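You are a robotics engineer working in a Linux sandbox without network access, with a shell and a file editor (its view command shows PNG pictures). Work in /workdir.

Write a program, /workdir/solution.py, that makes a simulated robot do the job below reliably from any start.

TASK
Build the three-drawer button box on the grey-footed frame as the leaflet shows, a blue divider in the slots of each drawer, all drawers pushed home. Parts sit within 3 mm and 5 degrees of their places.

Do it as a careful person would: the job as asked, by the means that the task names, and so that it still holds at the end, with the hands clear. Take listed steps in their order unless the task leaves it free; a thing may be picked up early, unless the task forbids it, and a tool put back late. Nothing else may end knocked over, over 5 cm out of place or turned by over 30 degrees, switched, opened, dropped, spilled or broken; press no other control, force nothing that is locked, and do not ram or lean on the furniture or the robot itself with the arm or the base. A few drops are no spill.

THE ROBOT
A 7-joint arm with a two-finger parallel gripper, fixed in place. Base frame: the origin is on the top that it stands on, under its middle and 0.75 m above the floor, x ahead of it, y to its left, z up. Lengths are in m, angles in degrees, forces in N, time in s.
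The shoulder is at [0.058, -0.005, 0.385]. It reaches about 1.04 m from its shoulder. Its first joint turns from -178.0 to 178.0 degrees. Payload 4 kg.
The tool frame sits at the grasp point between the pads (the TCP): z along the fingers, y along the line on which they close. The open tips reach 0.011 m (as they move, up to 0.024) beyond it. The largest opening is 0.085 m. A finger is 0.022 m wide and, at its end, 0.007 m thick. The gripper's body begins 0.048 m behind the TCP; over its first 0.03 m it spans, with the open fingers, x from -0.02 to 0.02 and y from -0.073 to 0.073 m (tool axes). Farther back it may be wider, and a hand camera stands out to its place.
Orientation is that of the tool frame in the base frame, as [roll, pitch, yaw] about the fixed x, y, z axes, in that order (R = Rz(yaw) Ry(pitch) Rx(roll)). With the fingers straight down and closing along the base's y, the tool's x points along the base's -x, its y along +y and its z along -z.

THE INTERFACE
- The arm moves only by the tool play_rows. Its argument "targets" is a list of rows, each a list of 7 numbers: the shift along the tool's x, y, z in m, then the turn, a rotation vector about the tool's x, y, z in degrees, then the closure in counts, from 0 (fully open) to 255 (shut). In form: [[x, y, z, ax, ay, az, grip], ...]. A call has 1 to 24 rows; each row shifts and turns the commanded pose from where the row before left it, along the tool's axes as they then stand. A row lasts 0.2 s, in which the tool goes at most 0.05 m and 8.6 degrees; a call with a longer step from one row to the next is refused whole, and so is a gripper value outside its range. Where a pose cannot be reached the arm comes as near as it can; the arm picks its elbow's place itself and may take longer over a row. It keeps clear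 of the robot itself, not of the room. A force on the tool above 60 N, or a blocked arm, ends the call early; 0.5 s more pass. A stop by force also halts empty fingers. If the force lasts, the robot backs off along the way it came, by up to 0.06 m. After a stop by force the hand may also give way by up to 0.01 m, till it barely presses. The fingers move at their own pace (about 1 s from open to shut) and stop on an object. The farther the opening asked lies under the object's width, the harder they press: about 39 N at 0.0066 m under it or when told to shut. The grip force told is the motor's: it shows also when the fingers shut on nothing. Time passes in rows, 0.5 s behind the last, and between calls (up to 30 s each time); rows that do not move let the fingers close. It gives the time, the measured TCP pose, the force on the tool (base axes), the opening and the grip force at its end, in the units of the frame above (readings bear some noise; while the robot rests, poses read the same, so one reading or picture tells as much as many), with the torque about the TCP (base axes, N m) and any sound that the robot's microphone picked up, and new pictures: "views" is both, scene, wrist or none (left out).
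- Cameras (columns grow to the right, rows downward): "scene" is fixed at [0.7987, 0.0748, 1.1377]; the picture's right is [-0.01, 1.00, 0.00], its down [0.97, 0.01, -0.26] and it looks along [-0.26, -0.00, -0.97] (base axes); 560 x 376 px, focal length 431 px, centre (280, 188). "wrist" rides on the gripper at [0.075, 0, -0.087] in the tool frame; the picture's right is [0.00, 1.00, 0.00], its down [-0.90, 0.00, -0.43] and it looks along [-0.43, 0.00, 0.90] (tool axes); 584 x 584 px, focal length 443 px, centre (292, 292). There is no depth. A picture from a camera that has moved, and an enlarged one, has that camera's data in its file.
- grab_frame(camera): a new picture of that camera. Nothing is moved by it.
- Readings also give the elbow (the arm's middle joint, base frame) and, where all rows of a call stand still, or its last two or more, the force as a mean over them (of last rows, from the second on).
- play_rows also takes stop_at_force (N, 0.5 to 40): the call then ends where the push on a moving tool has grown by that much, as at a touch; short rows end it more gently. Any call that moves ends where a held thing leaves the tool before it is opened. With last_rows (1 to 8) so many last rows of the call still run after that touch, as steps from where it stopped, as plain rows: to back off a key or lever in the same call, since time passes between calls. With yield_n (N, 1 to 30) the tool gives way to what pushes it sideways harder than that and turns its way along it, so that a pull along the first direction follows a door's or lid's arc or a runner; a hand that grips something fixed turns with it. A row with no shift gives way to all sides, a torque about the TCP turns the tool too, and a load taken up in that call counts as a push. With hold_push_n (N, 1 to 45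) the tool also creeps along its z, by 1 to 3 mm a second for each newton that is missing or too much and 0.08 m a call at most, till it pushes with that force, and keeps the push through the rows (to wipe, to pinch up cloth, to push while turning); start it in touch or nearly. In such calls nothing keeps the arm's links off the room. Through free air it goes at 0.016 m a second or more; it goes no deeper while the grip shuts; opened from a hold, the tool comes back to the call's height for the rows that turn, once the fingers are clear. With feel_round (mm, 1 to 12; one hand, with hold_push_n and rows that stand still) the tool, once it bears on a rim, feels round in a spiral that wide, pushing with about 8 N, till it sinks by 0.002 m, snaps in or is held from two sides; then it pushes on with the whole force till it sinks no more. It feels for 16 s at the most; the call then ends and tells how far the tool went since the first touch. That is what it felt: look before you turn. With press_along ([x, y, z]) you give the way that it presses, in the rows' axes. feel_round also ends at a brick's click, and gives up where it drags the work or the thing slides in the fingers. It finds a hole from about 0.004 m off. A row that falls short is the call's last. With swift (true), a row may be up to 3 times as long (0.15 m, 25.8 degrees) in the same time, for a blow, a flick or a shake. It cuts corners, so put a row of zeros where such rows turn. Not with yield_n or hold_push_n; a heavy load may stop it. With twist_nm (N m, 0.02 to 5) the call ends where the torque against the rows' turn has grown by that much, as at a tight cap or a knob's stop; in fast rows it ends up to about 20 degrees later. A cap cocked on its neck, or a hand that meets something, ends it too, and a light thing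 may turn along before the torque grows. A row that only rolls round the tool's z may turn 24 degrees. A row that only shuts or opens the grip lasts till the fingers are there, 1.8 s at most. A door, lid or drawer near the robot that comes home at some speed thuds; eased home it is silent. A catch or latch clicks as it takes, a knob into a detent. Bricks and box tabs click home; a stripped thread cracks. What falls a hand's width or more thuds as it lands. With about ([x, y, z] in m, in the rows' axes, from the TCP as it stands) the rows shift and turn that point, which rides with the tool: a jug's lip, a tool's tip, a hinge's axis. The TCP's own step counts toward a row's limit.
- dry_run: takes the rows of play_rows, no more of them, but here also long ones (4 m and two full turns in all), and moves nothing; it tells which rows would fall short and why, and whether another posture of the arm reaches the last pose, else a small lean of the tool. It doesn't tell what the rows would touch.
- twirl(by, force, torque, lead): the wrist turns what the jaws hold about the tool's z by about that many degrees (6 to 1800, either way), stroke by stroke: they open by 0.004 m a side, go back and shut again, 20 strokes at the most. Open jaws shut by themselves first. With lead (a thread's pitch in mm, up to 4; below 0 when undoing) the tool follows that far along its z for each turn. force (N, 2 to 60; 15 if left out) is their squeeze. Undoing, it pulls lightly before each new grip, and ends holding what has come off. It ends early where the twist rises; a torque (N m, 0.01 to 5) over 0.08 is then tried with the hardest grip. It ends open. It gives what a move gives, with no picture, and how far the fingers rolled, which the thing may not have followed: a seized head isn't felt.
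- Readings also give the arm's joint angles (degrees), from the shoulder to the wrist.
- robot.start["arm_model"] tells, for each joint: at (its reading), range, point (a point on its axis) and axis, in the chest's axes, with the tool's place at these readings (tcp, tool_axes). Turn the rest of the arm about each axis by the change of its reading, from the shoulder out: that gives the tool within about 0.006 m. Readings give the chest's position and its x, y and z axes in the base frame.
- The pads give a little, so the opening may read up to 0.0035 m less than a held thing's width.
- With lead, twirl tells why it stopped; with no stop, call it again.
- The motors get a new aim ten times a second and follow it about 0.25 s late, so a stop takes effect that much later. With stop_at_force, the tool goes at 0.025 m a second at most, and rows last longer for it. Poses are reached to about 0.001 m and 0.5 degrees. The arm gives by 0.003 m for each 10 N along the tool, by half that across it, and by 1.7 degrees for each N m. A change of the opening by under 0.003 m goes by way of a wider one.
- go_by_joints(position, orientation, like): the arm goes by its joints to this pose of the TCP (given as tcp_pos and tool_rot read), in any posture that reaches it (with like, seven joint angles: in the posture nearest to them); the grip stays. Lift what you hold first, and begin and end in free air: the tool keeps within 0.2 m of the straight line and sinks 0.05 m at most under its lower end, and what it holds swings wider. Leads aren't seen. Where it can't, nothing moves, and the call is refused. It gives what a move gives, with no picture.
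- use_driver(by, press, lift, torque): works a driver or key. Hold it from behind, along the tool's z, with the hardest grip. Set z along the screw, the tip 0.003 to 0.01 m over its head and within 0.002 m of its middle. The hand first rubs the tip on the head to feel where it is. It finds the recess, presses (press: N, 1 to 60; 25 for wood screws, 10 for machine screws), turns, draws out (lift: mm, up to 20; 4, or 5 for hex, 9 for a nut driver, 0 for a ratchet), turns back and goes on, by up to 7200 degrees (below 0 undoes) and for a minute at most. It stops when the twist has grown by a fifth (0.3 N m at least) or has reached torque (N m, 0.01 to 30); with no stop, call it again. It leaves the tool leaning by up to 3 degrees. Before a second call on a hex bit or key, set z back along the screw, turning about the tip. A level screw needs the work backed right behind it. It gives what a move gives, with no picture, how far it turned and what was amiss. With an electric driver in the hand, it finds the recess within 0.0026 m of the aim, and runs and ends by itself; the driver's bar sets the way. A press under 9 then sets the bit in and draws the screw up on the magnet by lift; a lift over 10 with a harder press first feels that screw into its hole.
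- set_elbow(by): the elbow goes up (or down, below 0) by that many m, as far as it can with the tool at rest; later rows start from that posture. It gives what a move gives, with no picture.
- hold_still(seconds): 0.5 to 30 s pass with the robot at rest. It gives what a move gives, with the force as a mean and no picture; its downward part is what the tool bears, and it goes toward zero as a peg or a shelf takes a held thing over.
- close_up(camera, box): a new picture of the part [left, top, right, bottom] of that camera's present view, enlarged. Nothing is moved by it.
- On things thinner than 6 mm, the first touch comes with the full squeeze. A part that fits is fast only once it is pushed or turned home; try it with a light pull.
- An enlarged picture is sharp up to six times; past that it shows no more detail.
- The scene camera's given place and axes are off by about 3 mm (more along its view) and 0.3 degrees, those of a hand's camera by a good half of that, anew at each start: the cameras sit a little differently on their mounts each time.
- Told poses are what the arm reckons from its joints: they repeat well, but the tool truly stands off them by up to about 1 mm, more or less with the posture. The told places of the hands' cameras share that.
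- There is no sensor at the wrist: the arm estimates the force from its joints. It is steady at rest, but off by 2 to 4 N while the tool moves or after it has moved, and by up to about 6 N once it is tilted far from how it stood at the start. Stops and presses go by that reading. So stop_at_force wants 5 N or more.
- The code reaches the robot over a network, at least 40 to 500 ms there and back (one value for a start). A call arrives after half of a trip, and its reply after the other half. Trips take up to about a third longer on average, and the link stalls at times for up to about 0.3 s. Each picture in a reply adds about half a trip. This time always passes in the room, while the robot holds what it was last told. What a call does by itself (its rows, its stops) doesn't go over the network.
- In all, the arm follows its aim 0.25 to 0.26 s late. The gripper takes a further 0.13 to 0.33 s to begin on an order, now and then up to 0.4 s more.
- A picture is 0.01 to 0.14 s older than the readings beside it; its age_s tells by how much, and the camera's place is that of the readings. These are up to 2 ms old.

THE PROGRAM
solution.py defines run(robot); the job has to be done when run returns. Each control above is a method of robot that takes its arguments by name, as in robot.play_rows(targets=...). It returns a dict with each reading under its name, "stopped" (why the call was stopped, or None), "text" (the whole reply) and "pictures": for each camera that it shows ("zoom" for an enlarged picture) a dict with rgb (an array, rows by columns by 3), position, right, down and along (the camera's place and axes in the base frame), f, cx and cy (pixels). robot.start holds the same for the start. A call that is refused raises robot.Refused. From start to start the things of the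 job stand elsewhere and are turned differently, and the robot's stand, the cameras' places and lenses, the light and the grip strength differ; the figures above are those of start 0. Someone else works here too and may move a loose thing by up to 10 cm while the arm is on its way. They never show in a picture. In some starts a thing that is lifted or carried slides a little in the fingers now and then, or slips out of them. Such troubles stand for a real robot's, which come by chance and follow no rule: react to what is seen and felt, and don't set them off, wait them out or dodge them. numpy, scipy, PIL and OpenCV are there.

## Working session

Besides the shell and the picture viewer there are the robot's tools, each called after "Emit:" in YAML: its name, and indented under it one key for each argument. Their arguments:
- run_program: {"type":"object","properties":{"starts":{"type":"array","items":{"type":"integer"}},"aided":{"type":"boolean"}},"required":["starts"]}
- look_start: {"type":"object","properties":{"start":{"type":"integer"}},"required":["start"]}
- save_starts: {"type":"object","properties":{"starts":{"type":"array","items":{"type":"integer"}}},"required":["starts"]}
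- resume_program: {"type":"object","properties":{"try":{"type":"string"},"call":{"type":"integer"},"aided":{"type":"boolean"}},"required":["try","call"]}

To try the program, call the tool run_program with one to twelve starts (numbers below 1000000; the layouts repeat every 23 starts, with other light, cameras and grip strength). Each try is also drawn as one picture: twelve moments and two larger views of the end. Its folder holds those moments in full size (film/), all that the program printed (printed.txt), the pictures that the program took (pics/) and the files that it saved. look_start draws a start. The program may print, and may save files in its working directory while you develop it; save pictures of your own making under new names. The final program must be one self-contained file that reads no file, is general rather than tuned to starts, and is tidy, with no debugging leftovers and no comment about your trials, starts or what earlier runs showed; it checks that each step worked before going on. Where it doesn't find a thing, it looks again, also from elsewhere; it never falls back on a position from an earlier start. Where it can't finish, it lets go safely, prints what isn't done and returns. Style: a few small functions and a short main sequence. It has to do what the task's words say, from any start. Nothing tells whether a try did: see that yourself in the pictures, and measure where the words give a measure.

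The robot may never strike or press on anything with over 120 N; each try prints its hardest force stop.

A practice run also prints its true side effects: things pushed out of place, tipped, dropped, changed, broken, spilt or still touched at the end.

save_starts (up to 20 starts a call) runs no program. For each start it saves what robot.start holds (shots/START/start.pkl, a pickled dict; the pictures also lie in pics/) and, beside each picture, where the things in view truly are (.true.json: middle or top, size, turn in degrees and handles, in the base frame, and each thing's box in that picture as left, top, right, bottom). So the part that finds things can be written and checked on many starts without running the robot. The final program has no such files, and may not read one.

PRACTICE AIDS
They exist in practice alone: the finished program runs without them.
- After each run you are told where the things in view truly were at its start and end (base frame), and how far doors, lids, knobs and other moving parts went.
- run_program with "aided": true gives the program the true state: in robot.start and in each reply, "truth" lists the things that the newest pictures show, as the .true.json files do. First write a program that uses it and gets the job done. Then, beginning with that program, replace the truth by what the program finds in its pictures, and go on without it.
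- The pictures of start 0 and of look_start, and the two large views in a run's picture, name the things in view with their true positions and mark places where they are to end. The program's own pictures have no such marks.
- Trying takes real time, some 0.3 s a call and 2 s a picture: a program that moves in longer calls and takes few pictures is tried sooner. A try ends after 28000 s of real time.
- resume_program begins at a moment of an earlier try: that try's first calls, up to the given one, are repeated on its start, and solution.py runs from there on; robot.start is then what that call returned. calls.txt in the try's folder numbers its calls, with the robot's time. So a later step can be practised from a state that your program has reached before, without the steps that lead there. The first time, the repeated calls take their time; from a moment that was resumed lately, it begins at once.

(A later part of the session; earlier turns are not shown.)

View /tmp/m129.png

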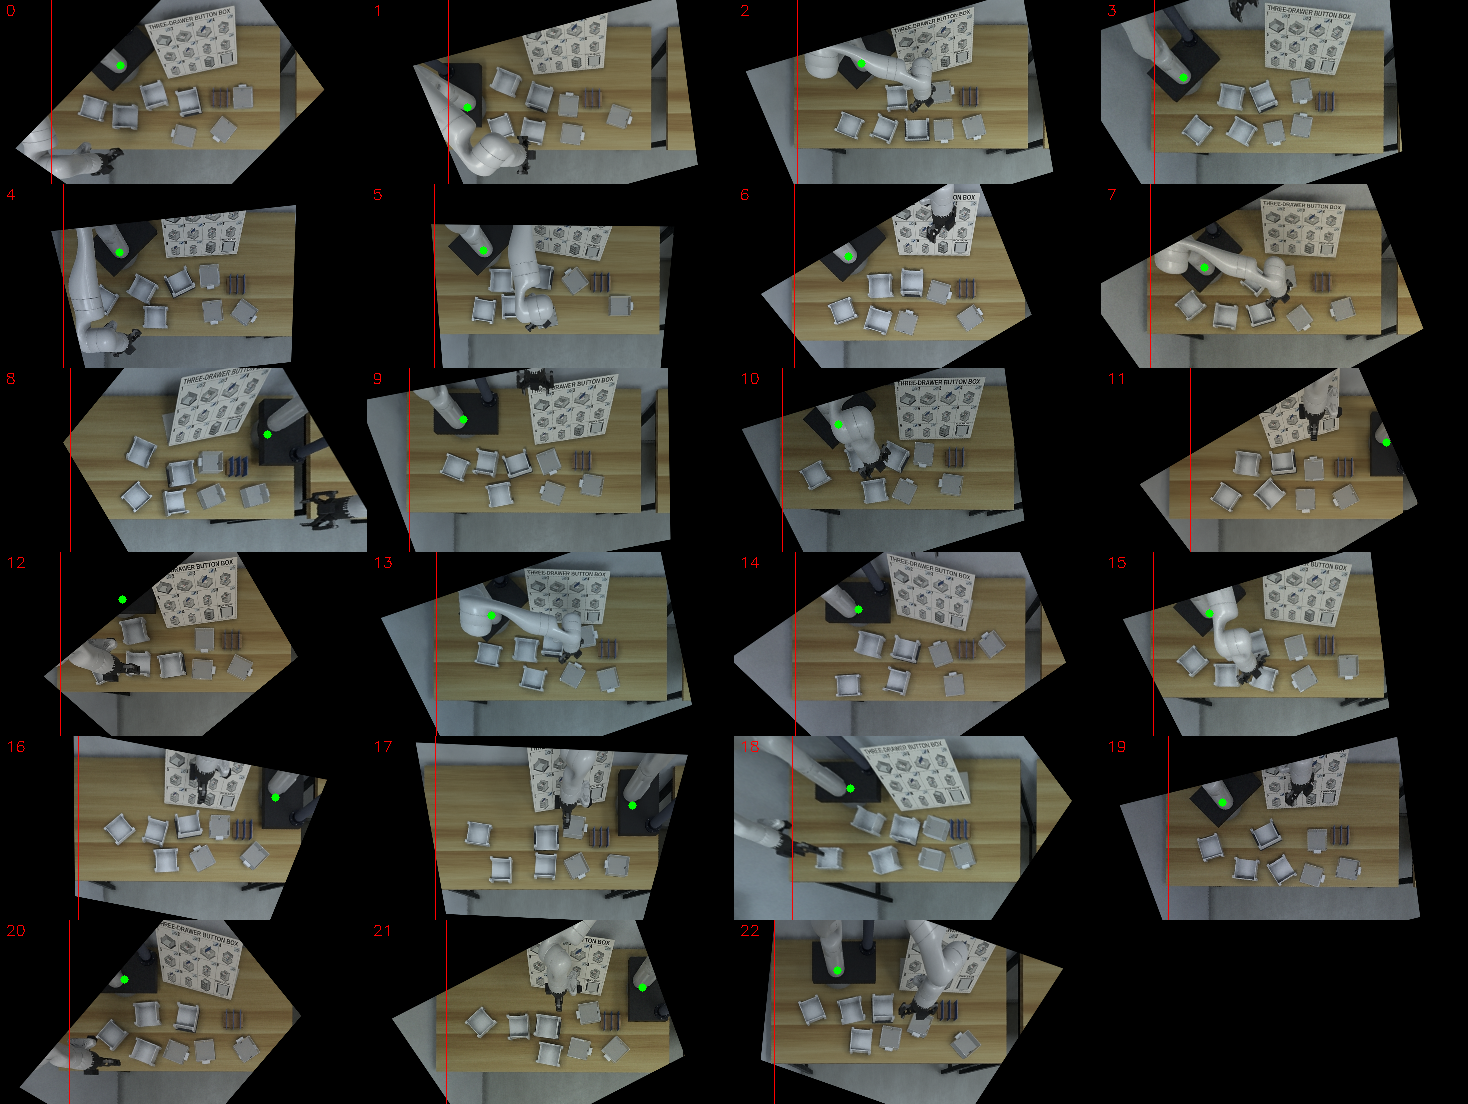

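```bash
cd /workdir && grep -n "LET GO" runs/033_start1/printed.txt; awk '/LET GO ON PURPOSE drawer/{f=1} f' runs/033_start1/printed.txt | grep -v "   elbow\|identify frame share 0.0" | cut -c1-220 | head -170
```

```text
30:[  48.9 c27] LET GO ON PURPOSE drawer [454.7  54.1 133.6]
650:[1164.8 c595] LET GO ON PURPOSE divider [526.5  88.  238.6]
708:[1303.7 c666] LET GO ON PURPOSE tray [369.9  16.1 221.5]
[  48.9 c27] LET GO ON PURPOSE drawer [454.7  54.1 133.6]
Step 1: let go on purpose
[  48.9 c27] recover put_back False w 0.0
[  51.5 c29] attempt 0 drawer
[  51.5 c29] survey {'drawer': 1}
[  56.7 c34]    v14 identify drawer share 0.58 surplus 15 blue 0.01 n 101 [426.1 236.   -0.9] yaw 95.55 tilt -0.16,-0.02
[  56.7 c35]    v15 identify drawer share 0.63 surplus 20 blue 0.01 n 107 [464.5 240.   -1.1] yaw 95.65 tilt -0.07,0.03
[  56.7 c36]    v16 identify 0 share 0.52 surplus 11 blue 0.00 n 149 [626.2 283.    7.3] yaw 5.65 tilt -0.09,0.01
[  56.7 c36]    v16 identify 0 share 0.52 surplus 10 blue 0.00 n 149 [626.4 283.1   7.2] yaw 5.58 tilt 0.02,-0.04
[  56.7 c37]    v17 identify 0 share 0.38 surplus -4 blue 0.00 n 50 [274.4 278.1   8.1] yaw -172.05 tilt 0.05,0.06
[  56.7 c37]    v17 identify 0 share 0.00 surplus -15 blue 0.00 n 38 [280.8 267.9   8. ] yaw 159.15 tilt 0.00,0.00
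[  56.7 c38]    v18 free drawer share 0.86 surplus 129 mid [449.   16.1  73.2] up [-0.43, 0.44, 0.79]
[  56.7 c38]    v18 fallen drawer share 0.86 surplus 129 blue 0.00 mid [449.   16.1  73.2] low 3.1 up [-0.43, 0.44, 0.79]
[  56.7 c38] fetch drawer [434.7   3.1  60.2] yaw 113.68 tilt -24.66,25.17 at [-37.  -56.5  44. ] down [-0.3 -0.5 -0.8] roll 0 w 3 dip 0 cost 2.3 joints [ 31.4  22.5  28.9 107.6  -9.7  52.8 -84.5]
[  86.9 c45]    v19 sight drawer share 0.73 n 488 d [-0.5  0.5  1. ] [0.27, 0.05, 0.02] [434.7   3.1  61.4] yaw 113.73 tilt -24.70,25.39
[  86.9 c45]    v19 free drawer share 0.74 surplus 83 mid [449.1  16.1  74.3] up [-0.43, 0.44, 0.78]
[  86.9 c45]    v19 fallen drawer share 0.74 surplus 83 blue 0.00 mid [449.1  16.1  74.3] low 3.9 up [-0.43, 0.44, 0.78]
[  86.9 c45]    fetch error drawer 1.7 [-0.6  0.5  1. ] [ 0.4  0.1 -0. ]
[  91.4 c47]    STOP stopped in row 7: the force on the tool changed by as much a [-0.1, 2.7, -1.4] [0.5128, 0.0058, 0.1143] [12.2, 61.1, -10.2, 78.0, 34.3, 76.4, 68.4]
[  91.4 c47]    ease 47 left [ -1.6  -0.7 -27.4] [-0.1  0.1  0. ] F [-0.1, 2.7, -1.4]
Step 1: the fingers met something on the way to the drawer
[  91.4 c47] recover put_back False w 18.0
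[  92.8 c48] attempt 0 drawer
[  92.8 c48] fetch drawer [434.7   3.   61.5] yaw 113.73 tilt -24.76,25.46 at [-37.  -56.5  44. ] down [-0.3 -0.5 -0.8] roll 0 w 3 dip 0 cost 2.2 joints [ 11.9  58.5 -10.5  78.8  33.8  78.   69.3]
[ 102.0 c51]    v20 sight drawer share 0.78 n 482 d [ 1.8 -2.7  1.5] [1.14, -1.77, -3.27] [436.9   5.8  60.6] yaw 109.61 tilt -24.81,24.94
[ 102.0 c51]    v20 free drawer share 0.78 surplus 95 mid [452.   17.8  73.8] up [-0.43, 0.43, 0.79]
[ 102.0 c51]    v20 fallen drawer share 0.78 surplus 95 blue 0.00 mid [452.   17.8  73.8] low 4.0 up [-0.43, 0.43, 0.79]
[ 102.0 c51]    fetch error drawer 8.9 [ 1.8 -2.8  1.5] [ 0.9 -1.8 -3.3]
[ 106.6 c53]    STOP stopped in row 7: the force on the tool changed by as much a [1.9, 2.2, -0.7] [0.5162, 0.0023, 0.1135] [11.3, 61.5, -9.5, 76.4, 32.6, 76.9, 66.9]
[ 106.6 c53]    ease 47 left [ -3.2   0.5 -26.4] [-0.   0.3 -0.4] F [1.9, 2.2, -0.7]
Step 1: the fingers met something on the way to the drawer
[ 106.6 c53] recover put_back False w 18.0
[ 108.0 c54] attempt 0 drawer
[ 108.0 c54] fetch drawer [436.9   5.8  60.6] yaw 109.58 tilt -24.79,24.74 at [-37.  -56.5  44. ] down [-0.3 -0.5 -0.8] roll 0 w 3 dip 0 cost 2.2 joints [11.1 59.1 -9.9 76.6 32.2 78.9 67.8]
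[ 117.4 c57]    v21 sight drawer share 0.76 n 483 d [ 3.5 -4.7  2.4] [1.86, -3.04, -5.67] [440.9  10.5  59. ] yaw 102.44 tilt -24.77,23.76
[ 117.4 c57]    v21 free drawer share 0.79 surplus 121 mid [457.   20.7  72.5] up [-0.43, 0.41, 0.81]
[ 117.4 c57]    v21 fallen drawer share 0.79 surplus 121 blue 0.00 mid [457.   20.7  72.5] low 4.3 up [-0.43, 0.41, 0.81]
[ 117.4 c57]    fetch error drawer 15.4 [ 3.5 -4.9  2.4] [ 1.3 -3.1 -5.7]
[ 122.1 c59]    STOP stopped in row 8: the force on the tool changed by as much a [0.6, 0.1, -1.6] [0.5194, -0.0015, 0.1118] [9.8, 62.1, -8.9, 74.0, 29.7, 77.9, 64.5]
[ 122.1 c59]    ease 47 left [ -3.8   0.4 -24.5] [-0.1  0.4 -0.4] F [0.6, 0.1, -1.6]
Step 1: the fingers met something on the way to the drawer
[ 122.1 c59] recover put_back False w 18.0
[ 123.5 c60] attempt 0 drawer
[ 123.5 c60] fetch drawer [441.1  10.5  58.9] yaw 102.44 tilt -24.72,23.30 at [-37.  -56.5  44. ] down [-0.4 -0.5 -0.8] roll 0 w 3 dip 0 cost 2.2 joints [ 9.6 59.7 -9.2 74.3 29.4 79.8 65.4]
[ 133.0 c63]    v22 sight drawer share 0.21 n 455 d [ 8.4 -7.4  8.2] [4.53, -4.26, -8.55] [449.2  21.8  58.9] yaw 91.85 tilt -24.76,23.26
[ 133.0 c63]    v22 free drawer share 0.73 surplus 90 mid [454.2  20.8  66. ] up [-0.51, 0.17, 0.84]
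[ 133.0 c63]    v22 fallen drawer share 0.73 surplus 90 blue 0.00 mid [454.2  20.8  66. ] low 8.6 up [-0.51, 0.17, 0.84]
[ 133.0 c63]    fetch error drawer 28.1 [ 2.8 -5.2 -7.7] [-13.1   3.4  -5.9]
[ 137.9 c65]    STOP stopped in row 8: the force on the tool changed by as much a [-1.6, 1.0, 0.5] [0.5126, 0.0024, 0.1184] [15.0, 53.3, -5.4, 91.8, 36.9, 59.7, 49.2]
[ 137.9 c65]    ease 47 left [ -4.7  -0.2 -22.5] [ 0.5 -0.1 -0.3] F [-1.6, 1.0, 0.5]
Step 1: the fingers met something on the way to the drawer
[ 137.9 c65] recover put_back False w 18.0
[ 139.3 c66] attempt 0 drawer
[ 139.3 c66] fetch drawer [442.5   9.3  49.4] yaw 97.33 tilt -29.24,9.60 at [-37.  -56.5  44. ] down [-0.1 -0.5 -0.8] roll 0 w 3 dip 0 cost 2.2 joints [14.5 50.9 -5.9 91.8 36.2 61.9 50.7]
[ 148.5 c69]    v23 sight drawer share 0.18 n 439 d [-10.5 -17.1  -2.8] [2.92, -1.0, -4.79] [460.1  -0.6  49.5] yaw 91.65 tilt -29.20,9.63
[ 148.5 c69]    v23 free drawer share 0.72 surplus 98 mid [472.4  25.3  60.2] up [-0.56, 0.0, 0.83]
[ 148.5 c69]    v23 fallen drawer share 0.72 surplus 98 blue 0.00 mid [472.4  25.3  60.2] low 11.3 up [-0.56, 0.0, 0.83]
[ 148.5 c69]    fetch error drawer 53.7 [  8.  -18.5   0.3] [  3.2   1.4 -22.5]
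Step 1: the drawer lies otherwise than it seemed
[ 148.5 c69] recover put_back False w 18.0
[ 150.3 c70] attempt 0 drawer
[ 150.3 c70] fetch drawer [459.9  16.8  42.5] yaw 70.87 tilt -32.31,0.09 at [-37.  -56.5  44. ] down [-0.2 -0.5 -0.8] roll 0 w 3 dip 0 cost 2.2 joints [18.8 51.4 -7.3 88.3 33.7 67.1 49. ]
[ 159.6 c73]    v24 sight drawer share 0.75 n 458 d [ 0. -0. -0.] [0.06, -0.13, -0.01] [460.   16.8  42.5] yaw 70.85 tilt -32.21,0.14
[ 159.6 c73]    v24 free drawer share 0.73 surplus 95 mid [472.5  25.2  60.2] up [-0.56, 0.0, 0.83]
[ 159.6 c73]    v24 fallen drawer share 0.73 surplus 95 blue 0.00 mid [472.5  25.2  60.2] low 11.4 up [-0.56, 0.0, 0.83]
[ 159.6 c73]    fetch error drawer 0.4 [ 0. -0. -0.] [ 0.1 -0.2 -0. ]
[ 165.1 c75]    ease 48 left [ 0.2  0.4 -0.1] [ 0.3 -0.  -0.1] F [0.8, 1.3, -1.0]
Step 1: the fingers did not close on the drawer as they should
[ 166.5 c76] recover put_back False w 0.0
[ 168.9 c78] attempt 0 drawer
[ 168.9 c78] survey {'drawer': 1}
[ 172.9 c82]    v26 identify frame share 0.27 surplus -56 blue 0.00 n 255 [ 287.6 -241.6    0.1] yaw -89.06 tilt -0.16,0.15
[ 172.9 c82]    v26 identify 0 share 0.27 surplus -79 blue 0.00 n 346 [ 295.1 -235.2    8.9] yaw -90.36 tilt 0.12,-0.17
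[ 172.9 c83]    v27 identify tray share 0.20 surplus -78 blue 0.00 n 321 [ 236.2 -234.3    0.2] yaw -70.96 tilt -0.13,0.04
[ 172.9 c84]    v28 free drawer share 0.29 surplus -64 mid [419.3 -70.2  65.7] up [-0.49, -0.1, 0.87]
[ 172.9 c84]    v28 fallen drawer share 0.29 surplus -64 blue 0.00 mid [419.3 -70.2  65.7] low 13.4 up [-0.49, -0.1, 0.87]
[ 181.5 c86]    v30 identify drawer share 0.41 surplus -16 blue 0.00 n 271 [493.9  13.5  -0.4] yaw -133.71 tilt -0.02,0.02
[ 181.5 c87]    v31 identify frame share 0.39 surplus -27 blue 0.00 n 441 [761.9 303.4   0.4] yaw -88.59 tilt -0.07,0.04
[ 181.5 c87]    v31 identify 0 share 0.36 surplus -41 blue 0.00 n 519 [761.5 307.6   8. ] yaw -88.82 tilt 0.05,0.48
[ 181.5 c88]    v32 identify frame share 0.21 surplus -66 blue 0.00 n 378 [ 25.1 187.   -0.1] yaw -90.09 tilt 0.04,0.04
[ 181.5 c88]    v32 identify 0 share 0.25 surplus -79 blue 0.00 n 518 [ 14.6 179.7   6.4] yaw -0.13 tilt 0.02,-0.03
[ 181.5 c89]    v33 identify drawer share 0.25 surplus -65 blue 0.00 n 433 [ 26.5 -62.7  -0.2] yaw -90.16 tilt -0.49,0.03
[ 181.5 c90]    v34 identify 0 share 0.15 surplus -8 blue 0.00 n 33 [473.4 140.    8. ] yaw -150.18 tilt 0.00,-0.00
[ 181.5 c90]    v34 identify 0 share 0.07 surplus -16 blue 0.00 n 45 [482.8 144.7   8. ] yaw 39.41 tilt 0.00,-0.00
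[ 181.5 c91]    v35 identify drawer share 0.24 surplus -65 blue 0.00 n 442 [-80.7 -59.7   0.2] yaw 179.84 tilt 0.00,-0.58
[ 181.5 c92]    v36 free drawer share 0.40 surplus -9 mid [424.8  48.   20.6] up [-0.08, 0.31, 0.95]
[ 181.5 c92]    v36 fallen drawer share 0.40 surplus -9 blue 0.00 mid [424.8  48.   20.6] low -24.7 up [-0.08, 0.31, 0.95]
[ 181.5 c92] park (0, 25)
[ 198.7 c94] REFUSED go_by_joints it found no way there; nothing moved
[ 205.5 c97]    v37 find_leaflet leaflet share 1.00 n 112 d [-6.8 -6.2 -0.3] [0.05, -0.28, 0.51] [604.3 218.1   2.8] yaw 5.58 tilt -0.01,-28.61
[ 205.5 c98]    v38 identify tray share 0.39 surplus -32 blue 0.00 n 298 [485.8  23.7  -0.1] yaw 46.05 tilt 0.05,0.01
[ 205.5 c99]    v39 identify drawer share 0.43 surplus -20 blue 0.00 n 444 [755.6 269.5  -0.5] yaw -178.96 tilt -0.06,0.11
[ 205.5 c100]    v40 identify drawer share 0.39 surplus -29 blue 0.01 n 441 [438.7 259.8  -0.3] yaw -168.75 tilt -0.12,0.00
[ 205.5 c101]    v41 identify frame share 0.26 surplus -36 blue 0.00 n 280 [ 25.2 186.9   0.1] yaw -90.10 tilt 0.02,0.03
[ 205.5 c101]    v41 identify 0 share 0.26 surplus -52 blue 0.01 n 381 [ 11.  179.1   7.6] yaw -0.10 tilt 0.06,-0.03
[ 205.5 c102]    v42 identify drawer share 0.44 surplus 9 blue 0.00 n 203 [-81.2 -59.6  -0.2] yaw 179.83 tilt 0.02,-0.58
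[ 205.5 c103]    v43 identify drawer share 0.50 surplus 34 blue 0.00 n 565 [655.7 266.8  -0.5] yaw -84.02 tilt 0.16,-0.36
[ 205.5 c104]    v44 free drawer share 0.42 surplus -17 mid [437.5  34.4  70.5] up [0.27, 0.12, 0.95]
[ 205.5 c104]    v44 fallen drawer share 0.42 surplus -17 blue 0.00 mid [437.5  34.4  70.5] low 26.8 up [0.27, 0.12, 0.95]
[ 222.4 c106]    v46 identify frame share 0.25 surplus -55 blue 0.00 n 302 [502.4  23.2   0.3] yaw 132.61 tilt -0.21,-0.27
[ 222.4 c106]    v46 identify 0 share 0.13 surplus -110 blue 0.00 n 336 [502.4  18.6   7.1] yaw 49.57 tilt 0.05,0.04
[ 222.4 c107]    v47 identify 0 share 0.79 surplus 17 blue 0.00 n 52 [288.5  17.3   8. ] yaw 59.00 tilt 0.10,-0.00
[ 222.4 c107]    v47 identify 0 share 0.87 surplus 24 blue 0.00 n 61 [301.2   9.6   8. ] yaw 58.99 tilt 0.13,-0.00
[ 222.4 c108]    v48 identify 0 share 0.08 surplus -162 blue 0.00 n 470 [ 470.3 -311.7    8. ] yaw -179.90 tilt -0.00,0.00
[ 222.4 c109]    v49 identify frame share 0.15 surplus -97 blue 0.00 n 354 [ 623.2 -275.9   -0.3] yaw -8.39 tilt 0.01,-0.02
[ 222.4 c109]    v49 identify 0 share 0.16 surplus -127 blue 0.00 n 483 [ 621.3 -275.5    7.6] yaw -8.39 tilt 0.01,-0.11
[ 222.4 c110]    v50 free drawer share 0.25 surplus -38 mid [400.2  44.9  34. ] up [-0.12, -0.36, 0.93]
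[ 222.4 c110]    v50 fallen drawer share 0.25 surplus -38 blue 0.00 mid [400.2  44.9  34. ] low -16.4 up [-0.12, -0.36, 0.93]
[ 222.4 c110] park (-50, 35)
[ 222.4 c111] REFUSED go_by_joints it found no way there; nothing moved
[ 241.7 c114]    v51 find_leaflet leaflet share 1.00 n 112 d [-6.8 -6.2 -0.4] [0.04, -0.28, 0.51] [604.3 218.2   2.8] yaw 5.58 tilt -0.01,-28.61
[ 241.7 c115]    v52 identify tray share 0.40 surplus -28 blue 0.00 n 298 [485.8  23.7   0.1] yaw 46.16 tilt 0.06,0.02
[ 241.7 c116]    v53 identify frame share 0.39 surplus -27 blue 0.00 n 441 [761.9 303.5   0.2] yaw -88.60 tilt -0.09,0.02
[ 241.7 c116]    v53 identify 0 share 0.37 surplus -35 blue 0.00 n 521 [761.5 306.6   8. ] yaw -88.86 tilt -0.04,0.42
[ 241.7 c117]    v54 identify drawer share 0.38 surplus -34 blue 0.01 n 458 [438.  262.5   0.6] yaw 11.69 tilt -0.07,-0.01
[ 241.7 c118]    v55 identify drawer share 0.23 surplus -75 blue 0.00 n 426 [ 27.  195.   -0.6] yaw -90.11 tilt 0.04,0.10
[ 241.7 c119]    v56 identify drawer share 0.28 surplus -53 blue 0.00 n 433 [ 26.5 -62.7  -0.1] yaw -90.19 tilt -0.53,0.01
[ 241.7 c120]    v57 identify frame share 0.28 surplus -57 blue 0.00 n 432 [-67.4 -57.8   0.3] yaw -0.37 tilt -0.08,0.08
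[ 241.7 c120]    v57 identify 0 share 0.27 surplus -85 blue 0.00 n 537 [-82.1 -55.5   7. ] yaw -21.91 tilt 0.04,0.08
[ 241.7 c121]    v58 free drawer share 0.41 surplus -39 mid [431.9  40.3  55.2] up [0.23, 0.03, 0.97]
[ 241.7 c121]    v58 fallen drawer share 0.41 surplus -39 blue 0.00 mid [431.9  40.3  55.2] low 19.5 up [0.23, 0.03, 0.97]
[ 262.0 c123]    v60 identify 0 share 0.00 surplus -inf blue 0.00 n 0 [ -33.6 -222.3    8. ] yaw 162.22 tilt 0.00,0.00
[ 262.0 c124]    v61 identify frame share 0.54 surplus 10 blue 0.00 n 93 [ 141.9 -322.6   -0.1] yaw -0.00 tilt -0.00,0.01
[ 262.0 c124]    v61 identify 0 share 0.51 surplus 6 blue 0.00 n 86 [ 141.3 -324.     8.3] yaw 0.22 tilt 0.00,0.02
[ 262.0 c125]    v62 identify 0 share 0.03 surplus -90 blue 0.00 n 226 [ 345.9 -319.7    8. ] yaw 90.26 tilt -0.00,-0.00
[ 262.0 c126]    v63 free drawer share 0.00 surplus -inf mid [410.1  12.9  33.9] up [-0.0, 0.19, 0.98]
[ 262.0 c126]    v63 fallen drawer share 0.00 surplus -inf blue 0.00 mid [416.2  21.6  21.5] low 0.0 up [-0.0, 0.0, 1.0]
[ 262.0 c126] park (50, 35)
[ 270.8 c128]    v64 find_leaflet leaflet share 1.00 n 112 d [-6.8 -6.2 -0.4] [0.04, -0.28, 0.51] [604.3 218.2   2.8] yaw 5.58 tilt -0.01,-28.61
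[ 270.8 c129]    v65 identify tray share 0.40 surplus -30 blue 0.00 n 298 [485.8  23.7  -0.1] yaw 46.13 tilt 0.06,0.01
[ 270.8 c130]    v66 identify frame share 0.38 surplus -27 blue 0.00 n 439 [761.8 304.1   0.1] yaw -88.84 tilt 0.00,0.25
[ 270.8 c130]    v66 identify 0 share 0.36 surplus -39 blue 0.00 n 519 [761.7 307.2   8.3] yaw -88.68 tilt -0.05,0.18
[ 270.8 c131]    v67 identify frame share 0.34 surplus -40 blue 0.01 n 439 [431.  274.   -0.2] yaw 101.26 tilt -0.04,-0.06
[ 270.8 c131]    v67 identify 0 share 0.34 surplus -50 blue 0.01 n 522 [430.8 275.7   8. ] yaw 101.38 tilt -0.01,0.16
[ 270.8 c132]    v68 identify drawer share 0.24 surplus -76 blue 0.00 n 426 [ 27.3 194.6   0.1] yaw -90.08 tilt 0.05,0.03
[ 270.8 c133]    v69 identify drawer share 0.24 surplus -64 blue 0.00 n 433 [ 26.5 -62.7  -0. ] yaw -90.19 tilt -0.51,0.02
[ 270.8 c134]    v70 identify frame share 0.23 surplus -71 blue 0.00 n 428 [-71.6 -57.7   0. ] yaw -0.48 tilt 0.01,0.23
[ 270.8 c134]    v70 identify 0 share 0.18 surplus -111 blue 0.00 n 511 [-65.4 -57.4   8.1] yaw -0.12 tilt -0.01,-0.02
[ 270.8 c135]    v71 free drawer share 0.39 surplus -34 mid [432.7  35.3  78. ] up [0.79, 0.25, 0.56]
[ 270.8 c135]    v71 fallen drawer share 0.39 surplus -34 blue 0.00 mid [432.7  35.3  78. ] low 6.0 up [0.79, 0.25, 0.56]
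[ 290.8 c137]    v73 identify frame share 0.21 surplus -57 blue 0.00 n 231 [494.9   9.5   1.2] yaw 136.83 tilt -0.01,-0.03
[ 290.8 c137]    v73 identify 0 share 0.26 surplus -61 blue 0.00 n 269 [487.6  18.7   7.7] yaw -133.00 tilt -0.39,0.05
[ 290.8 c138]    v74 identify frame share 0.40 surplus -16 blue 0.01 n 331 [460.8 264.3   1.4] yaw -174.26 tilt -0.19,0.19
[ 290.8 c138]    v74 identify 0 share 0.37 surplus -41 blue 0.01 n 421 [447.3 276.8   4.9] yaw 95.66 tilt 0.03,-0.46
[ 290.8 c139]    v75 identify tray share 0.18 surplus -93 blue 0.00 n 350 [803.2 323.2  -0.2] yaw -134.93 tilt 0.04,-0.02
[ 290.8 c141]    v77 identify frame share 0.30 surplus -62 blue 0.01 n 392 [582.7 276.7   0.1] yaw -174.24 tilt -0.05,0.20
[ 290.8 c141]    v77 identify 0 share 0.32 surplus -70 blue 0.01 n 517 [593.5 291.4   5.2] yaw -84.30 tilt -0.26,0.13
[ 290.8 c142]    v78 identify frame share 0.34 surplus -37 blue 0.00 n 357 [443.7 314.4  -1.1] yaw 95.72 tilt -0.09,-0.55
[ 290.8 c142]    v78 identify 0 share 0.32 surplus -63 blue 0.00 n 529 [456.5 327.4   8.1] yaw 5.77 tilt 0.10,0.13
[ 290.8 c143]    v79 free drawer share 0.52 surplus -2 mid [410.7  64.9  64.6] up [-0.18, -0.41, 0.89]
[ 290.8 c143]    v79 fallen drawer share 0.52 surplus -2 blue 0.00 mid [410.7  64.9  64.6] low 7.9 up [-0.18, -0.41, 0.89]
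[ 290.8 c143] park (0, 55)
[ 311.9 c145]    v80 find_leaflet leaflet share 1.00 n 112 d [-6.8 -6.2 -0.3] [0.04, -0.28, 0.5] [604.3 218.2   2.8] yaw 5.58 tilt -0.01,-28.61
[ 311.9 c146]    v81 identify tray share 0.41 surplus -28 blue 0.00 n 298 [485.8  23.7  -0.1] yaw 46.10 tilt 0.06,0.01
[ 311.9 c147]    v82 identify frame share 0.39 surplus -29 blue 0.00 n 441 [761.9 303.5   0.3] yaw -88.61 tilt -0.08,0.03
[ 311.9 c147]    v82 identify 0 share 0.37 surplus -36 blue 0.00 n 520 [761.5 306.8   8.1] yaw -88.87 tilt -0.08,0.43
[ 311.9 c148]    v83 identify frame share 0.35 surplus -38 blue 0.01 n 439 [431.  274.3   0. ] yaw 101.19 tilt -0.08,-0.02
[ 311.9 c148]    v83 identify 0 share 0.33 surplus -54 blue 0.01 n 522 [430.9 274.6   8.2] yaw 101.13 tilt 0.10,0.21
[ 311.9 c149]    v84 identify frame share 0.23 surplus -46 blue 0.00 n 299 [ 25.1 187.1  -0.1] yaw -90.09 tilt 0.04,0.03
[ 311.9 c149]    v84 identify 0 share 0.22 surplus -62 blue 0.00 n 348 [ 25.2 182.8   8.1] yaw 89.92 tilt -0.05,-0.02
[ 311.9 c150]    v85 identify drawer share 0.44 surplus -3 blue 0.00 n 27 [ 68.3 -41.3  -0. ] yaw -34.16 tilt -0.00,0.00
[ 311.9 c151]    v86 identify frame share 0.47 surplus 10 blue 0.00 n 199 [-71.6 -57.7  -0. ] yaw -0.34 tilt -0.02,0.11
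[ 311.9 c151]    v86 identify 0 share 0.26 surplus -33 blue 0.00 n 210 [-65.5 -58.1   8. ] yaw -0.43 tilt -0.04,0.20
[ 311.9 c152]    v87 free drawer share 0.48 surplus -26 mid [429.6  41.4  30.5] up [0.3, 0.28, 0.91]
[ 311.9 c152]    v87 fallen drawer share 0.48 surplus -26 blue 0.00 mid [429.6  41.4  30.5] low -24.0 up [0.3, 0.28, 0.91]
[ 333.4 c154]    v89 identify 0 share 0.07 surplus -10 blue 0.00 n 27 [521.8  11.9   8. ] yaw 9.81 tilt 0.00,-0.00
[ 333.4 c154]    v89 identify 0 share 0.00 surplus -11 blue 0.00 n 27 [521.4  27.5   8. ] yaw -83.06 tilt 0.00,0.00
[ 333.4 c155]    v90 identify tray share 0.23 surplus -77 blue 0.00 n 379 [1072.3 -120.7    0.3] yaw -89.97 tilt 0.10,0.03
[ 333.4 c157]    v92 identify frame share 0.15 surplus -21 blue 0.00 n 79 [ 467.2 -308.    -0. ] yaw -24.38 tilt -0.00,-0.02
[ 333.4 c157]    v92 identify 0 share 0.19 surplus -17 blue 0.00 n 77 [ 440.1 -299.2    8. ] yaw -23.96 tilt -0.00,-0.02
```

```bash
cd /workdir && awk '/LET GO ON PURPOSE divider/{f=1} f' runs/033_start14/printed.txt | grep -v "   elbow\|identify\| free " | cut -c1-260 | head -120
```

```text
[ 146.7 c77] LET GO ON PURPOSE divider [253.2 395.7 137.9]
Step 2: let go on purpose
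[ 146.7 c77] recover put_back False w 0.0
[ 148.9 c79] attempt 1 divider
[ 148.9 c79] survey {'divider': 1}
[ 154.3 c84]    v27 fallen divider share 0.97 surplus 114 blue 0.98 mid [231.7 448.9   2.6] low 1.1 up [-1.0, -0.0, -0.0]
[ 154.3 c84] fetch divider [248.8 643.5   6. ] yaw -90.40 tilt -0.00,0.00 at [ 0.  0. 41.] down [-0. -0. -1.] roll 0 w 3 dip 0 cost 2.4 joints [ 45.5  28.4 -23.7  97.2   9.3  57.6  99.3]
[ 169.5 c91]    v28 sight divider share 0.99 n 170 d [-1.4  3.4 -0.8] [0.07, 0.05, 0.49] [252.2 644.9   5.2] yaw -89.91 tilt -0.05,0.07
[ 169.5 c91]    fetch error divider 3.9 [-1.4  3.4 -0.8] [0.1 0.1 0.5]
[ 174.2 c93]    ease 36 left [ 0.  -0.2 -0.5] [ 0.1 -0.1 -0.1] F [-0.2, -0.1, 0.3]
[ 177.1 c95] insert divider pull 0 misses 0 w 2.9 joints [ 80.2  71.3  20.3  47.8 -21.6  64.  -63.5]
[ 183.4 c98]    v29 in_hand divider share 0.89 n 150 d [-0.3 -0.1  6.8] [0.13, 0.84, 0.03] SLID [157.5 521.5 185. ]
[ 183.4 c98]    v29 sight base share 0.92 n 331 d [ 0.2 -0.1  0.3] [0.07, -0.03, -0.01] [254.7 290.4   7.5] yaw -103.46 tilt -0.12,-0.02
[ 183.4 c98]    v29 refresh drawer share 0.95 n 262 d [-0.7  0.3 -0. ] [0.01, -0.04, -0.01] [254.1 291.2  11.5] yaw -103.47 tilt -0.08,-0.01
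[ 187.5 c101]    v30 in_hand divider share 0.92 n 150 d [-0. -0.  0.] [0.02, -0.0, 0.02]  [157.5 521.5 184. ]
[ 187.5 c101]    v30 refresh drawer share 0.95 n 219 d [-0.2  0.2  0. ] [0.01, -0.01, 0.04] [254.3 291.4  11.5] yaw -103.43 tilt -0.08,-0.00
[ 197.9 c106]    ease 47 left [-0.6  0.1 -1.4] [ 0.4 -0.4  0.2] F [0.2, 0.8, 5.0]
[ 198.8 c107]    v31 in_hand divider share 0.84 n 166 d [ 0.  -0.1  0. ] [-0.26, 0.0, 0.08]  [185.5 521.5 217. ]
[ 198.8 c107]    insert error divider 1.9 [0.4 1.7 0.4] [ 0.4 -0.7  0.1]
[ 198.8 c107] let_go [255.9 290.6  14.9] yaw -103.32 tilt 0.61,0.41 joints [ 63.4  45.2  10.5 125.  -35.5  13.1 -34.3] ideal [ 56.1  45.3   0.  123.7   0.   11.6 -69.3]
[ 204.8 c111]    v32 sight divider share 1.00 n 113 d [ 0.3 -0.1 -0.8] [0.01, 0.02, 0.29] [255.7 290.3  14.1] yaw -103.03 tilt 0.59,0.42
[ 204.8 c111]    v32 refresh drawer share 0.79 n 116 d [-0.2  1.4 -0.1] [0.01, -0.03, 0.3] [255.7 291.3  11.5] yaw -103.13 tilt -0.04,0.01
[ 204.8 c111]    in_place error divider 0.4 [ 0.3 -0.  -0.1] [ 0.   0.  -0.1]
[ 204.8 c111] attempt 2 frame
[ 204.8 c111] fetch frame [440.5 238.   -0.6] yaw -14.53 tilt 0.07,0.03 at [-58.   0.  40.] down [ 0.  0. -1.] roll 0 w 3 dip 0 cost 1.1 joints [ 76.3  42.8  24.1 106.5 -27.7  37.2 -48.5]
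[ 213.5 c116]    v33 sight frame share 0.98 n 323 d [-0.5 -0.3  0. ] [0.05, 0.29, 0.07] [440.  237.9  -0.6] yaw -14.47 tilt -0.22,0.08
[ 213.5 c116]    fetch error frame 0.8 [-0.5 -0.3  0. ] [0.  0.3 0.1]
[ 218.4 c118]    ease 48 left [-0.1  0.1  0.1] [-0.2  0.1 -0. ] F [0.6, 0.3, 0.8]
[ 220.7 c120]    v34 fetch frame share 0.85 n 134 d [-0.  -0.1 -0. ] [-0.26, -0.0, -0.03] [440.1 237.8  -0.4] yaw -14.47 tilt -0.04,0.08
[ 220.7 c120]    v34 fetch frame share 1.00 n 166 d [-0.3  0.1  0.5] [-0.18, 0.01, -0.11] [440.3 237.6  -0.7] yaw -14.35 tilt 0.14,0.09
[ 222.3 c121] insert frame pull 0 misses 0 w 4.0 joints [ 36.6  48.   -1.2 113.5   1.6  18.8  36.5]
[ 230.7 c126]    v35 in_hand frame share 0.89 n 166 d [0.  0.2 0. ] [0.28, 0.0, -0.01]  
[ 230.7 c126]    v35 sight base share 0.98 n 298 d [ 0.   1.6 -0.4] [0.12, -0.22, 0.11] [256.2 290.    7.1] yaw -103.35 tilt 0.10,0.10
[ 235.0 c129]    v36 in_hand frame share 0.86 n 166 d [-0. -0.  0.] [0.14, 0.0, -0.03]  
[ 235.0 c129]    v36 refresh base share 0.90 n 158 d [ 0.3 -0.1  0. ] [0.02, 0.02, -0.01] [256.1 289.7   7.2] yaw -103.36 tilt 0.08,0.12
[ 241.0 c133]    ease 14 left [-0.1 -0.6 -0.8] [ 0.1  0.  -0.1] F [-1.7, -0.9, 0.5]
[ 241.8 c134]    v37 in_hand frame share 0.85 n 166 d [ 0. -0.  0.] [-0.09, 0.0, -0.01]  
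[ 241.8 c134]    insert error frame 0.9 [-0.5 -0.1  0. ] [-0.  -0.2 -0.1]
[ 241.8 c134] let_go [256.  290.3  57.2] yaw -103.41 tilt 0.31,0.09 joints [ 73.2  43.5  20.8 115.1 -32.1  27.3 -42.2] ideal [ 59.   42.7   0.  113.5   0.   24.1 -72.6]
[ 247.6 c138]    v38 sight frame share 0.94 n 334 d [0.  0.2 0.1] [0.17, 0.0, -0.07] [256.2 290.3  57.3] yaw -103.48 tilt 0.30,0.26
[ 247.6 c138]    in_place error frame 0.8 [-0.5  0.   0.1] [ 0.1 -0.1 -0.1]
[ 247.6 c138] attempt 3 drawer
[ 247.6 c138] fetch drawer [471.5 633.1   0. ] yaw -81.36 tilt -0.00,0.00 at [ 37.  -56.5  44. ] down [ 0.  0. -1.] roll 0 w 3 dip 0 cost 3.1 joints [ 78.7  27.2  29.9 120.7 -21.7  37.6 -47.1]
[ 257.9 c143]    v39 sight drawer share 0.88 n 432 d [ 0.4  0.5 -0.4] [0.02, 0.19, 0.03] [472.1 632.7  -0.4] yaw -81.33 tilt -0.19,0.02
[ 257.9 c143]    fetch error drawer 1.0 [ 0.4  0.5 -0.4] [0.  0.2 0. ]
[ 263.1 c146]    ease 35 left [-0.4 -0.2 -0.2] [-0.   0.1 -0.2] F [-0.2, 1.1, 0.4]
[ 265.1 c148]    v40 fetch drawer share 0.95 n 204 d [-0.  -0.1  0. ] [0.0, -0.0, -0.02] [472.4 632.9  -0.3] yaw -81.48 tilt -0.59,-0.10
[ 265.1 c148]    v40 fetch drawer share 0.95 n 206 d [ 0.1  0.  -0.1] [-0.02, -0.25, -0.04] [472.4 632.9  -0.4] yaw -81.43 tilt -0.34,-0.08
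[ 266.7 c149] insert drawer pull 30 misses 0 w 2.9 joints [57.9 73.7 -0.5 40.9  0.  65.3 40.5]
[ 270.9 c151] LET GO ON PURPOSE drawer [345.9 441.2 183. ]
Step 4: let go on purpose
[ 270.9 c151] recover put_back False w 0.0
[ 273.4 c153] attempt 3 drawer
[ 273.4 c153] survey {'drawer': 1}
[ 277.6 c158] fetch drawer [416.7 540.8   0. ] yaw -86.45 tilt -0.00,0.00 at [ 37.  -56.5  44. ] down [ 0.  0. -1.] roll 0 w 3 dip 0 cost 2.4 joints [57.2 31.5  1.5 79.3 -1.9 67.2 32.3]
[ 287.1 c161]    v44 sight drawer share 0.83 n 370 d [ 0.9  0.  -0.6] [-0.01, -0.09, -0.02] [416.8 539.9  -0.6] yaw -86.47 tilt 0.09,-0.01
[ 287.1 c161]    v44 fallen drawer share 0.83 surplus 125 blue 0.00 mid [407.8 539.4  20.9] low -0.7 up [0.0, -0.0, 1.0]
[ 287.1 c161]    fetch error drawer 1.2 [ 0.9  0.  -0.6] [-0.  -0.1 -0. ]
[ 292.1 c163]    ease 36 left [0.3 0.2 0.6] [0.  0.  0.1] F [0.8, 1.6, -1.0]
[ 294.3 c165]    v45 fetch drawer share 0.95 n 145 d [-0. -0.  0.] [0.32, -0.0, 0.04] [416.1 539.9  -0.7] yaw -86.44 tilt 0.09,-0.32
[ 294.3 c165]    v45 fetch drawer share 0.93 n 163 d [-0.1  0.   0.2] [-0.15, 0.01, -0.09] [416.2 539.8  -0.8] yaw -86.35 tilt 0.08,-0.17
[ 295.9 c166] insert drawer pull 30 misses 0 w 2.9 joints [59.5 59.7  1.6 75.5 -2.  44.9 36.3]
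[ 301.5 c169]    v46 in_hand drawer share 0.93 n 159 d [-0.  0.  0.] [0.13, -0.0, -0.06]  
[ 301.5 c169]    v46 sight frame share 0.96 n 112 d [-0.1 -0.7 -0.9] [-0.1, 0.22, 0.04] [255.5 290.6  56.3] yaw -103.45 tilt -0.08,0.09
[ 306.0 c172]    v47 in_hand drawer share 0.96 n 159 d [ 1.4 -0.   0.5] [0.18, -3.7, 0.05] SLID 
[ 320.2 c177]    ease 60 left [-0.1 -0.4 -2.4] [-0.4 -0.  -0. ] F [-4.4, 0.6, 2.9]
[ 321.0 c178]    v48 in_hand drawer share 0.96 n 159 d [-0. -0.  0.] [-0.12, -0.0, -0.13]  
[ 321.0 c178]    insert error drawer 1.7 [-0.5  0.5  1.2] [-0.2  0.   0.1]
[ 321.0 c178] let_go [255.2 291.2  61.5] yaw -103.32 tilt -0.12,-0.16 joints [ 62.   35.5  -1.  138.5  -3.1   2.2  16.8] ideal [ 63.2  35.7   0.  137.6   0.    3.   13.3]
[ 327.4 c182]    v49 sight drawer share 0.95 n 461 d [-0.1  0.4  0.2] [0.06, -0.06, -0.11] [255.6 291.2  61.7] yaw -103.43 tilt -0.05,-0.10
[ 327.4 c182]    v49 refresh frame share 0.98 n 210 d [0.1 1.1 1. ] [0.01, -0.04, 0.06] [256.5 290.2  57.3] yaw -103.39 tilt -0.04,0.10
[ 327.4 c182]    in_place error drawer 0.9 [-0.8 -0.2  0.2] [-0.  0. -0.]
[ 327.4 c182] attempt 4 divider
[ 327.4 c182] fetch divider [249.2 682.9   6. ] yaw 89.68 tilt 0.00,0.00 at [ 0.   3.6 43. ] down [ 0.3 -0.  -1. ] roll 0 w 3 dip 0 cost 4.3 joints [ 51.4  18.3  -2.3 131.   -1.1  27.2  23.8]
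[ 336.1 c186]    v50 sight divider share 0.94 n 172 d [ 2.4 -2.9 -1.8] [0.01, 0.14, 0.26] [252.1 685.2   4.2] yaw 89.94 tilt -0.14,0.01
[ 336.1 c186]    fetch error divider 4.4 [ 2.4 -2.9 -1.8] [0.  0.1 0.3]
[ 340.9 c188]    ease 35 left [-0.1  0.3  0.3] [ 0.4  0.1 -0.1] F [0.0, 1.0, 0.6]
[ 343.5 c190] insert divider pull 0 misses 0 w 2.9 joints [ 76.4  75.9 -15.9  38.9  33.3  66.5  86.1]
[ 356.0 c196]    v51 in_hand divider share 0.91 n 144 d [ 0.1 -0.2 -1.6] [0.18, 0.4, 0.16] SLID [149.5 501.5 231. ]
[ 356.0 c196]    v51 sight frame share 0.91 n 237 d [ 0.2 -0.2 -0. ] [-0.13, 0.07, -0.03] [256.3 290.   57.2] yaw -103.42 tilt -0.10,-0.03
[ 356.0 c196]    v51 refresh drawer share 0.95 n 218 d [-0.8  0.8 -0. ] [0.02, -0.0, 0.0] [256.3 290.8  61.2] yaw -103.42 tilt -0.10,-0.01
[ 360.4 c199]    v52 in_hand divider share 0.94 n 142 d [-0.  0.  0.] [0.06, -0.0, -0.03]  [149.5 501.5 229. ]
[ 360.4 c199]    v52 refresh drawer share 0.91 n 256 d [-0.2 -0.6  0.1] [0.13, 0.01, 0.01] [255.8 291.1  61.3] yaw -103.40 tilt -0.11,0.12
[ 368.3 c202]    ease 47 left [ 0.3 -0.5 -1.5] [ 0.  -0.1  0.1] F [-0.9, -1.9, 5.1]
[ 369.2 c203]    v53 in_hand divider share 0.89 n 103 d [ 0. -0.  0.] [-0.22, 0.0, 0.13]  [233.5 501.5 242. ]
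[ 369.2 c203]    insert error divider 0.8 [-0.2  0.4  0.5] [ 0.1 -0.3  0.1]
[ 369.2 c203] let_go [256.2 291.2  64.8] yaw -103.34 tilt 0.15,0.22 joints [ 48.9  41.6   6.7 118.  -32.2  33.5 -27.7] ideal [ 44.7  42.    0.  116.9   0.   29.5 -57.8]
[ 375.4 c207]    v54 sight divider share 0.99 n 111 d [-0.6 -1.4 -2.5] [-0.0, -0.05, 0.16] [255.  292.1  62.3] yaw -103.18 tilt 0.20,0.22
[ 375.4 c207]    v54 refresh drawer share 0.90 n 255 d [-0.2  0.2  0.1] [-0.01, 0.03, 0.01] [256.  291.3  61.4] yaw -103.39 tilt -0.14,0.11
[ 375.4 c207]    in_place error divider 0.4 [-0.1 -0.2 -0.2] [0.  0.  0.2]
[ 375.4 c207] attempt 5 frame
[ 375.4 c207] fetch frame [227.4  79.9  -0.8] yaw 76.34 tilt -0.27,0.09 at [-58.   -7.   42.3] down [-0.5  0.1 -0.9] roll 0 w 3 dip 0 cost 3.1 joints [ 47.1  29.8  10.  124.4 -27.3  39.2 -27.9]
[ 380.6 c210]    v55 sight frame share 0.86 n 376 d [ 0.2 -0.1  0.3] [-0.23, -0.12, 0.16] [227.5  80.1  -0.5] yaw 76.50 tilt -0.15,-0.13
[ 380.6 c210]    fetch error frame 0.8 [ 0.2 -0.1  0.3] [-0.2 -0.1  0.2]
[ 385.8 c212]    ease 47 left [ 0.2 -0.   1.2] [-0.   0.1 -0.1] F [0.2, -1.2, 0.9]
[ 388.1 c214]    v56 fetch frame share 0.93 n 140 d [-0.  -0.1  0. ] [0.5, 0.0, -0.19] [227.9  80.4   0. ] yaw 76.32 tilt 0.36,-0.24
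[ 388.1 c214]    v56 fetch frame share 0.92 n 139 d [-0.1  0.   0.3] [-0.07, -0.16, 0.04] [227.5  80.5  -0.3] yaw 76.31 tilt 0.27,-0.08
[ 389.8 c215] insert frame pull 0 misses 0 w 4.0 joints [  3.9  52.3   8.6 132.  -25.3  28.4  15.3]
[ 399.9 c219]    v57 in_hand frame share 0.85 n 138 d [-0.  -0.1  0. ] [-0.3, 0.0, 0.07]  
[ 399.9 c219]    v57 sight frame share 0.97 n 149 d [0.6 0.4 0.4] [0.04, -0.2, -0.06] [256.5 289.3  57.6] yaw -103.48 tilt 0.10,0.01
[ 404.1 c222]    v58 in_hand frame share 0.95 n 138 d [-0.6  0.   0.7] [-0.07, -0.01, -0.01] SLID 
[ 410.0 c226]    ease 14 left [-0.2  0.2 -0.6] [ 0.1 -0.1  0. ] F [4.0, 2.3, 3.0]
[ 410.8 c227]    v59 in_hand frame share 0.92 n 137 d [-0.   0.1 -0. ] [0.24, -0.0, -0.1]  
[ 410.8 c227]    insert error frame 0.6 [ 0.2  0.3 -0.3] [-0.1 -0.2  0. ]
[ 410.8 c227] let_go [256.8 289.2 107.3] yaw -103.44 tilt 0.26,-0.06 joints [ 75.5  40.4  -9.2 117.8  58.7  43.1  32.4] ideal [ 82.   40.1   0.  117.2   0.   25.9  84.5]
[ 416.8 c231]    v60 sight frame share 0.91 n 408 d [-0.  -0.8  0.1] [-0.28, 0.14, -0.02] [256.  289.3 107.5] yaw -103.45 tilt 0.13,-0.34
[ 416.8 c231]    v60 refresh tray share 0.96 n 292 d [ 0.   7.6 -2.3] [0.02, -0.04, 0.38] [466.4 -54.2  -2.3] yaw -86.15 tilt 0.04,0.02
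[ 416.8 c231]    in_place error frame 0.5 [ 0.2 -0.4 -0.2] [-0.1  0.   0. ]
[ 416.8 c231] attempt 6 drawer
[ 416.8 c231] fetch drawer [221.2 794.6  -1.4] yaw -52.16 tilt -0.39,-0.12 at [ 37.  -56.5  44. ] down [ 0.1  0.1 -1. ] roll 10 w 3 dip 0 cost 10.1 joints [ 76.6  24.2 -17.8 121.2  45.1  55.4  40.1]
[ 424.3 c234]    v61 sight drawer share 0.94 n 458 d [0.5 0.2 0.7] [0.2, -0.32, -0.23] [221.7 794.4  -0.7] yaw -52.39 tilt -0.07,0.07
[ 424.3 c234]    fetch error drawer 1.4 [0.5 0.2 0.7] [ 0.2 -0.3 -0.2]
[ 430.2 c237]    ease 48 left [-0.   0.3 -0.7] [ 0.1 -0.  -0.1] F [-0.5, 0.8, 1.6]
[ 432.4 c239]    v62 fetch drawer share 0.94 n 211 d [-0. -0. -0.] [-0.13, -0.0, -0.05] [224.8 797.4   9.9] yaw -51.95 tilt -0.18,10.17
[ 432.4 c239]    v62 fetch drawer share 0.94 n 193 d [ 0.   0.1 -0.2] [0.05, -0.18, -0.12] [224.8 797.4   9.9] yaw -51.87 tilt 0.02,10.13
[ 434.1 c240] insert drawer pull 30 misses 0 w 2.9 joints [ 78.1  77.5 -16.1  34.5  25.4  62.9  36.7]
[ 441.4 c243]    v63 in_hand drawer share 0.91 n 185 d [ 0. -0.  0.] [0.12, -0.0, 0.0]  
[ 441.4 c243]    v63 sight frame share 0.93 n 122 d [-0.7 -0.6 -0.3] [0.02, 0.19, 0.14] [255.7 290.2 107.1] yaw -103.30 tilt -0.12,-0.12
[ 445.8 c246]    v64 in_hand drawer share 0.99 n 185 d [0. 0. 0.] [-0.01, -0.0, 0.01]  
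[ 459.7 c251]    STOP stopped in row 20: the force on the tool changed by as much  [-1.5, 1.2, 2.0] [0.1917, 0.2668, 0.1561] [54.8, 27.3, -11.4, 133.1, 15.4, 20.4, -2.8]
```

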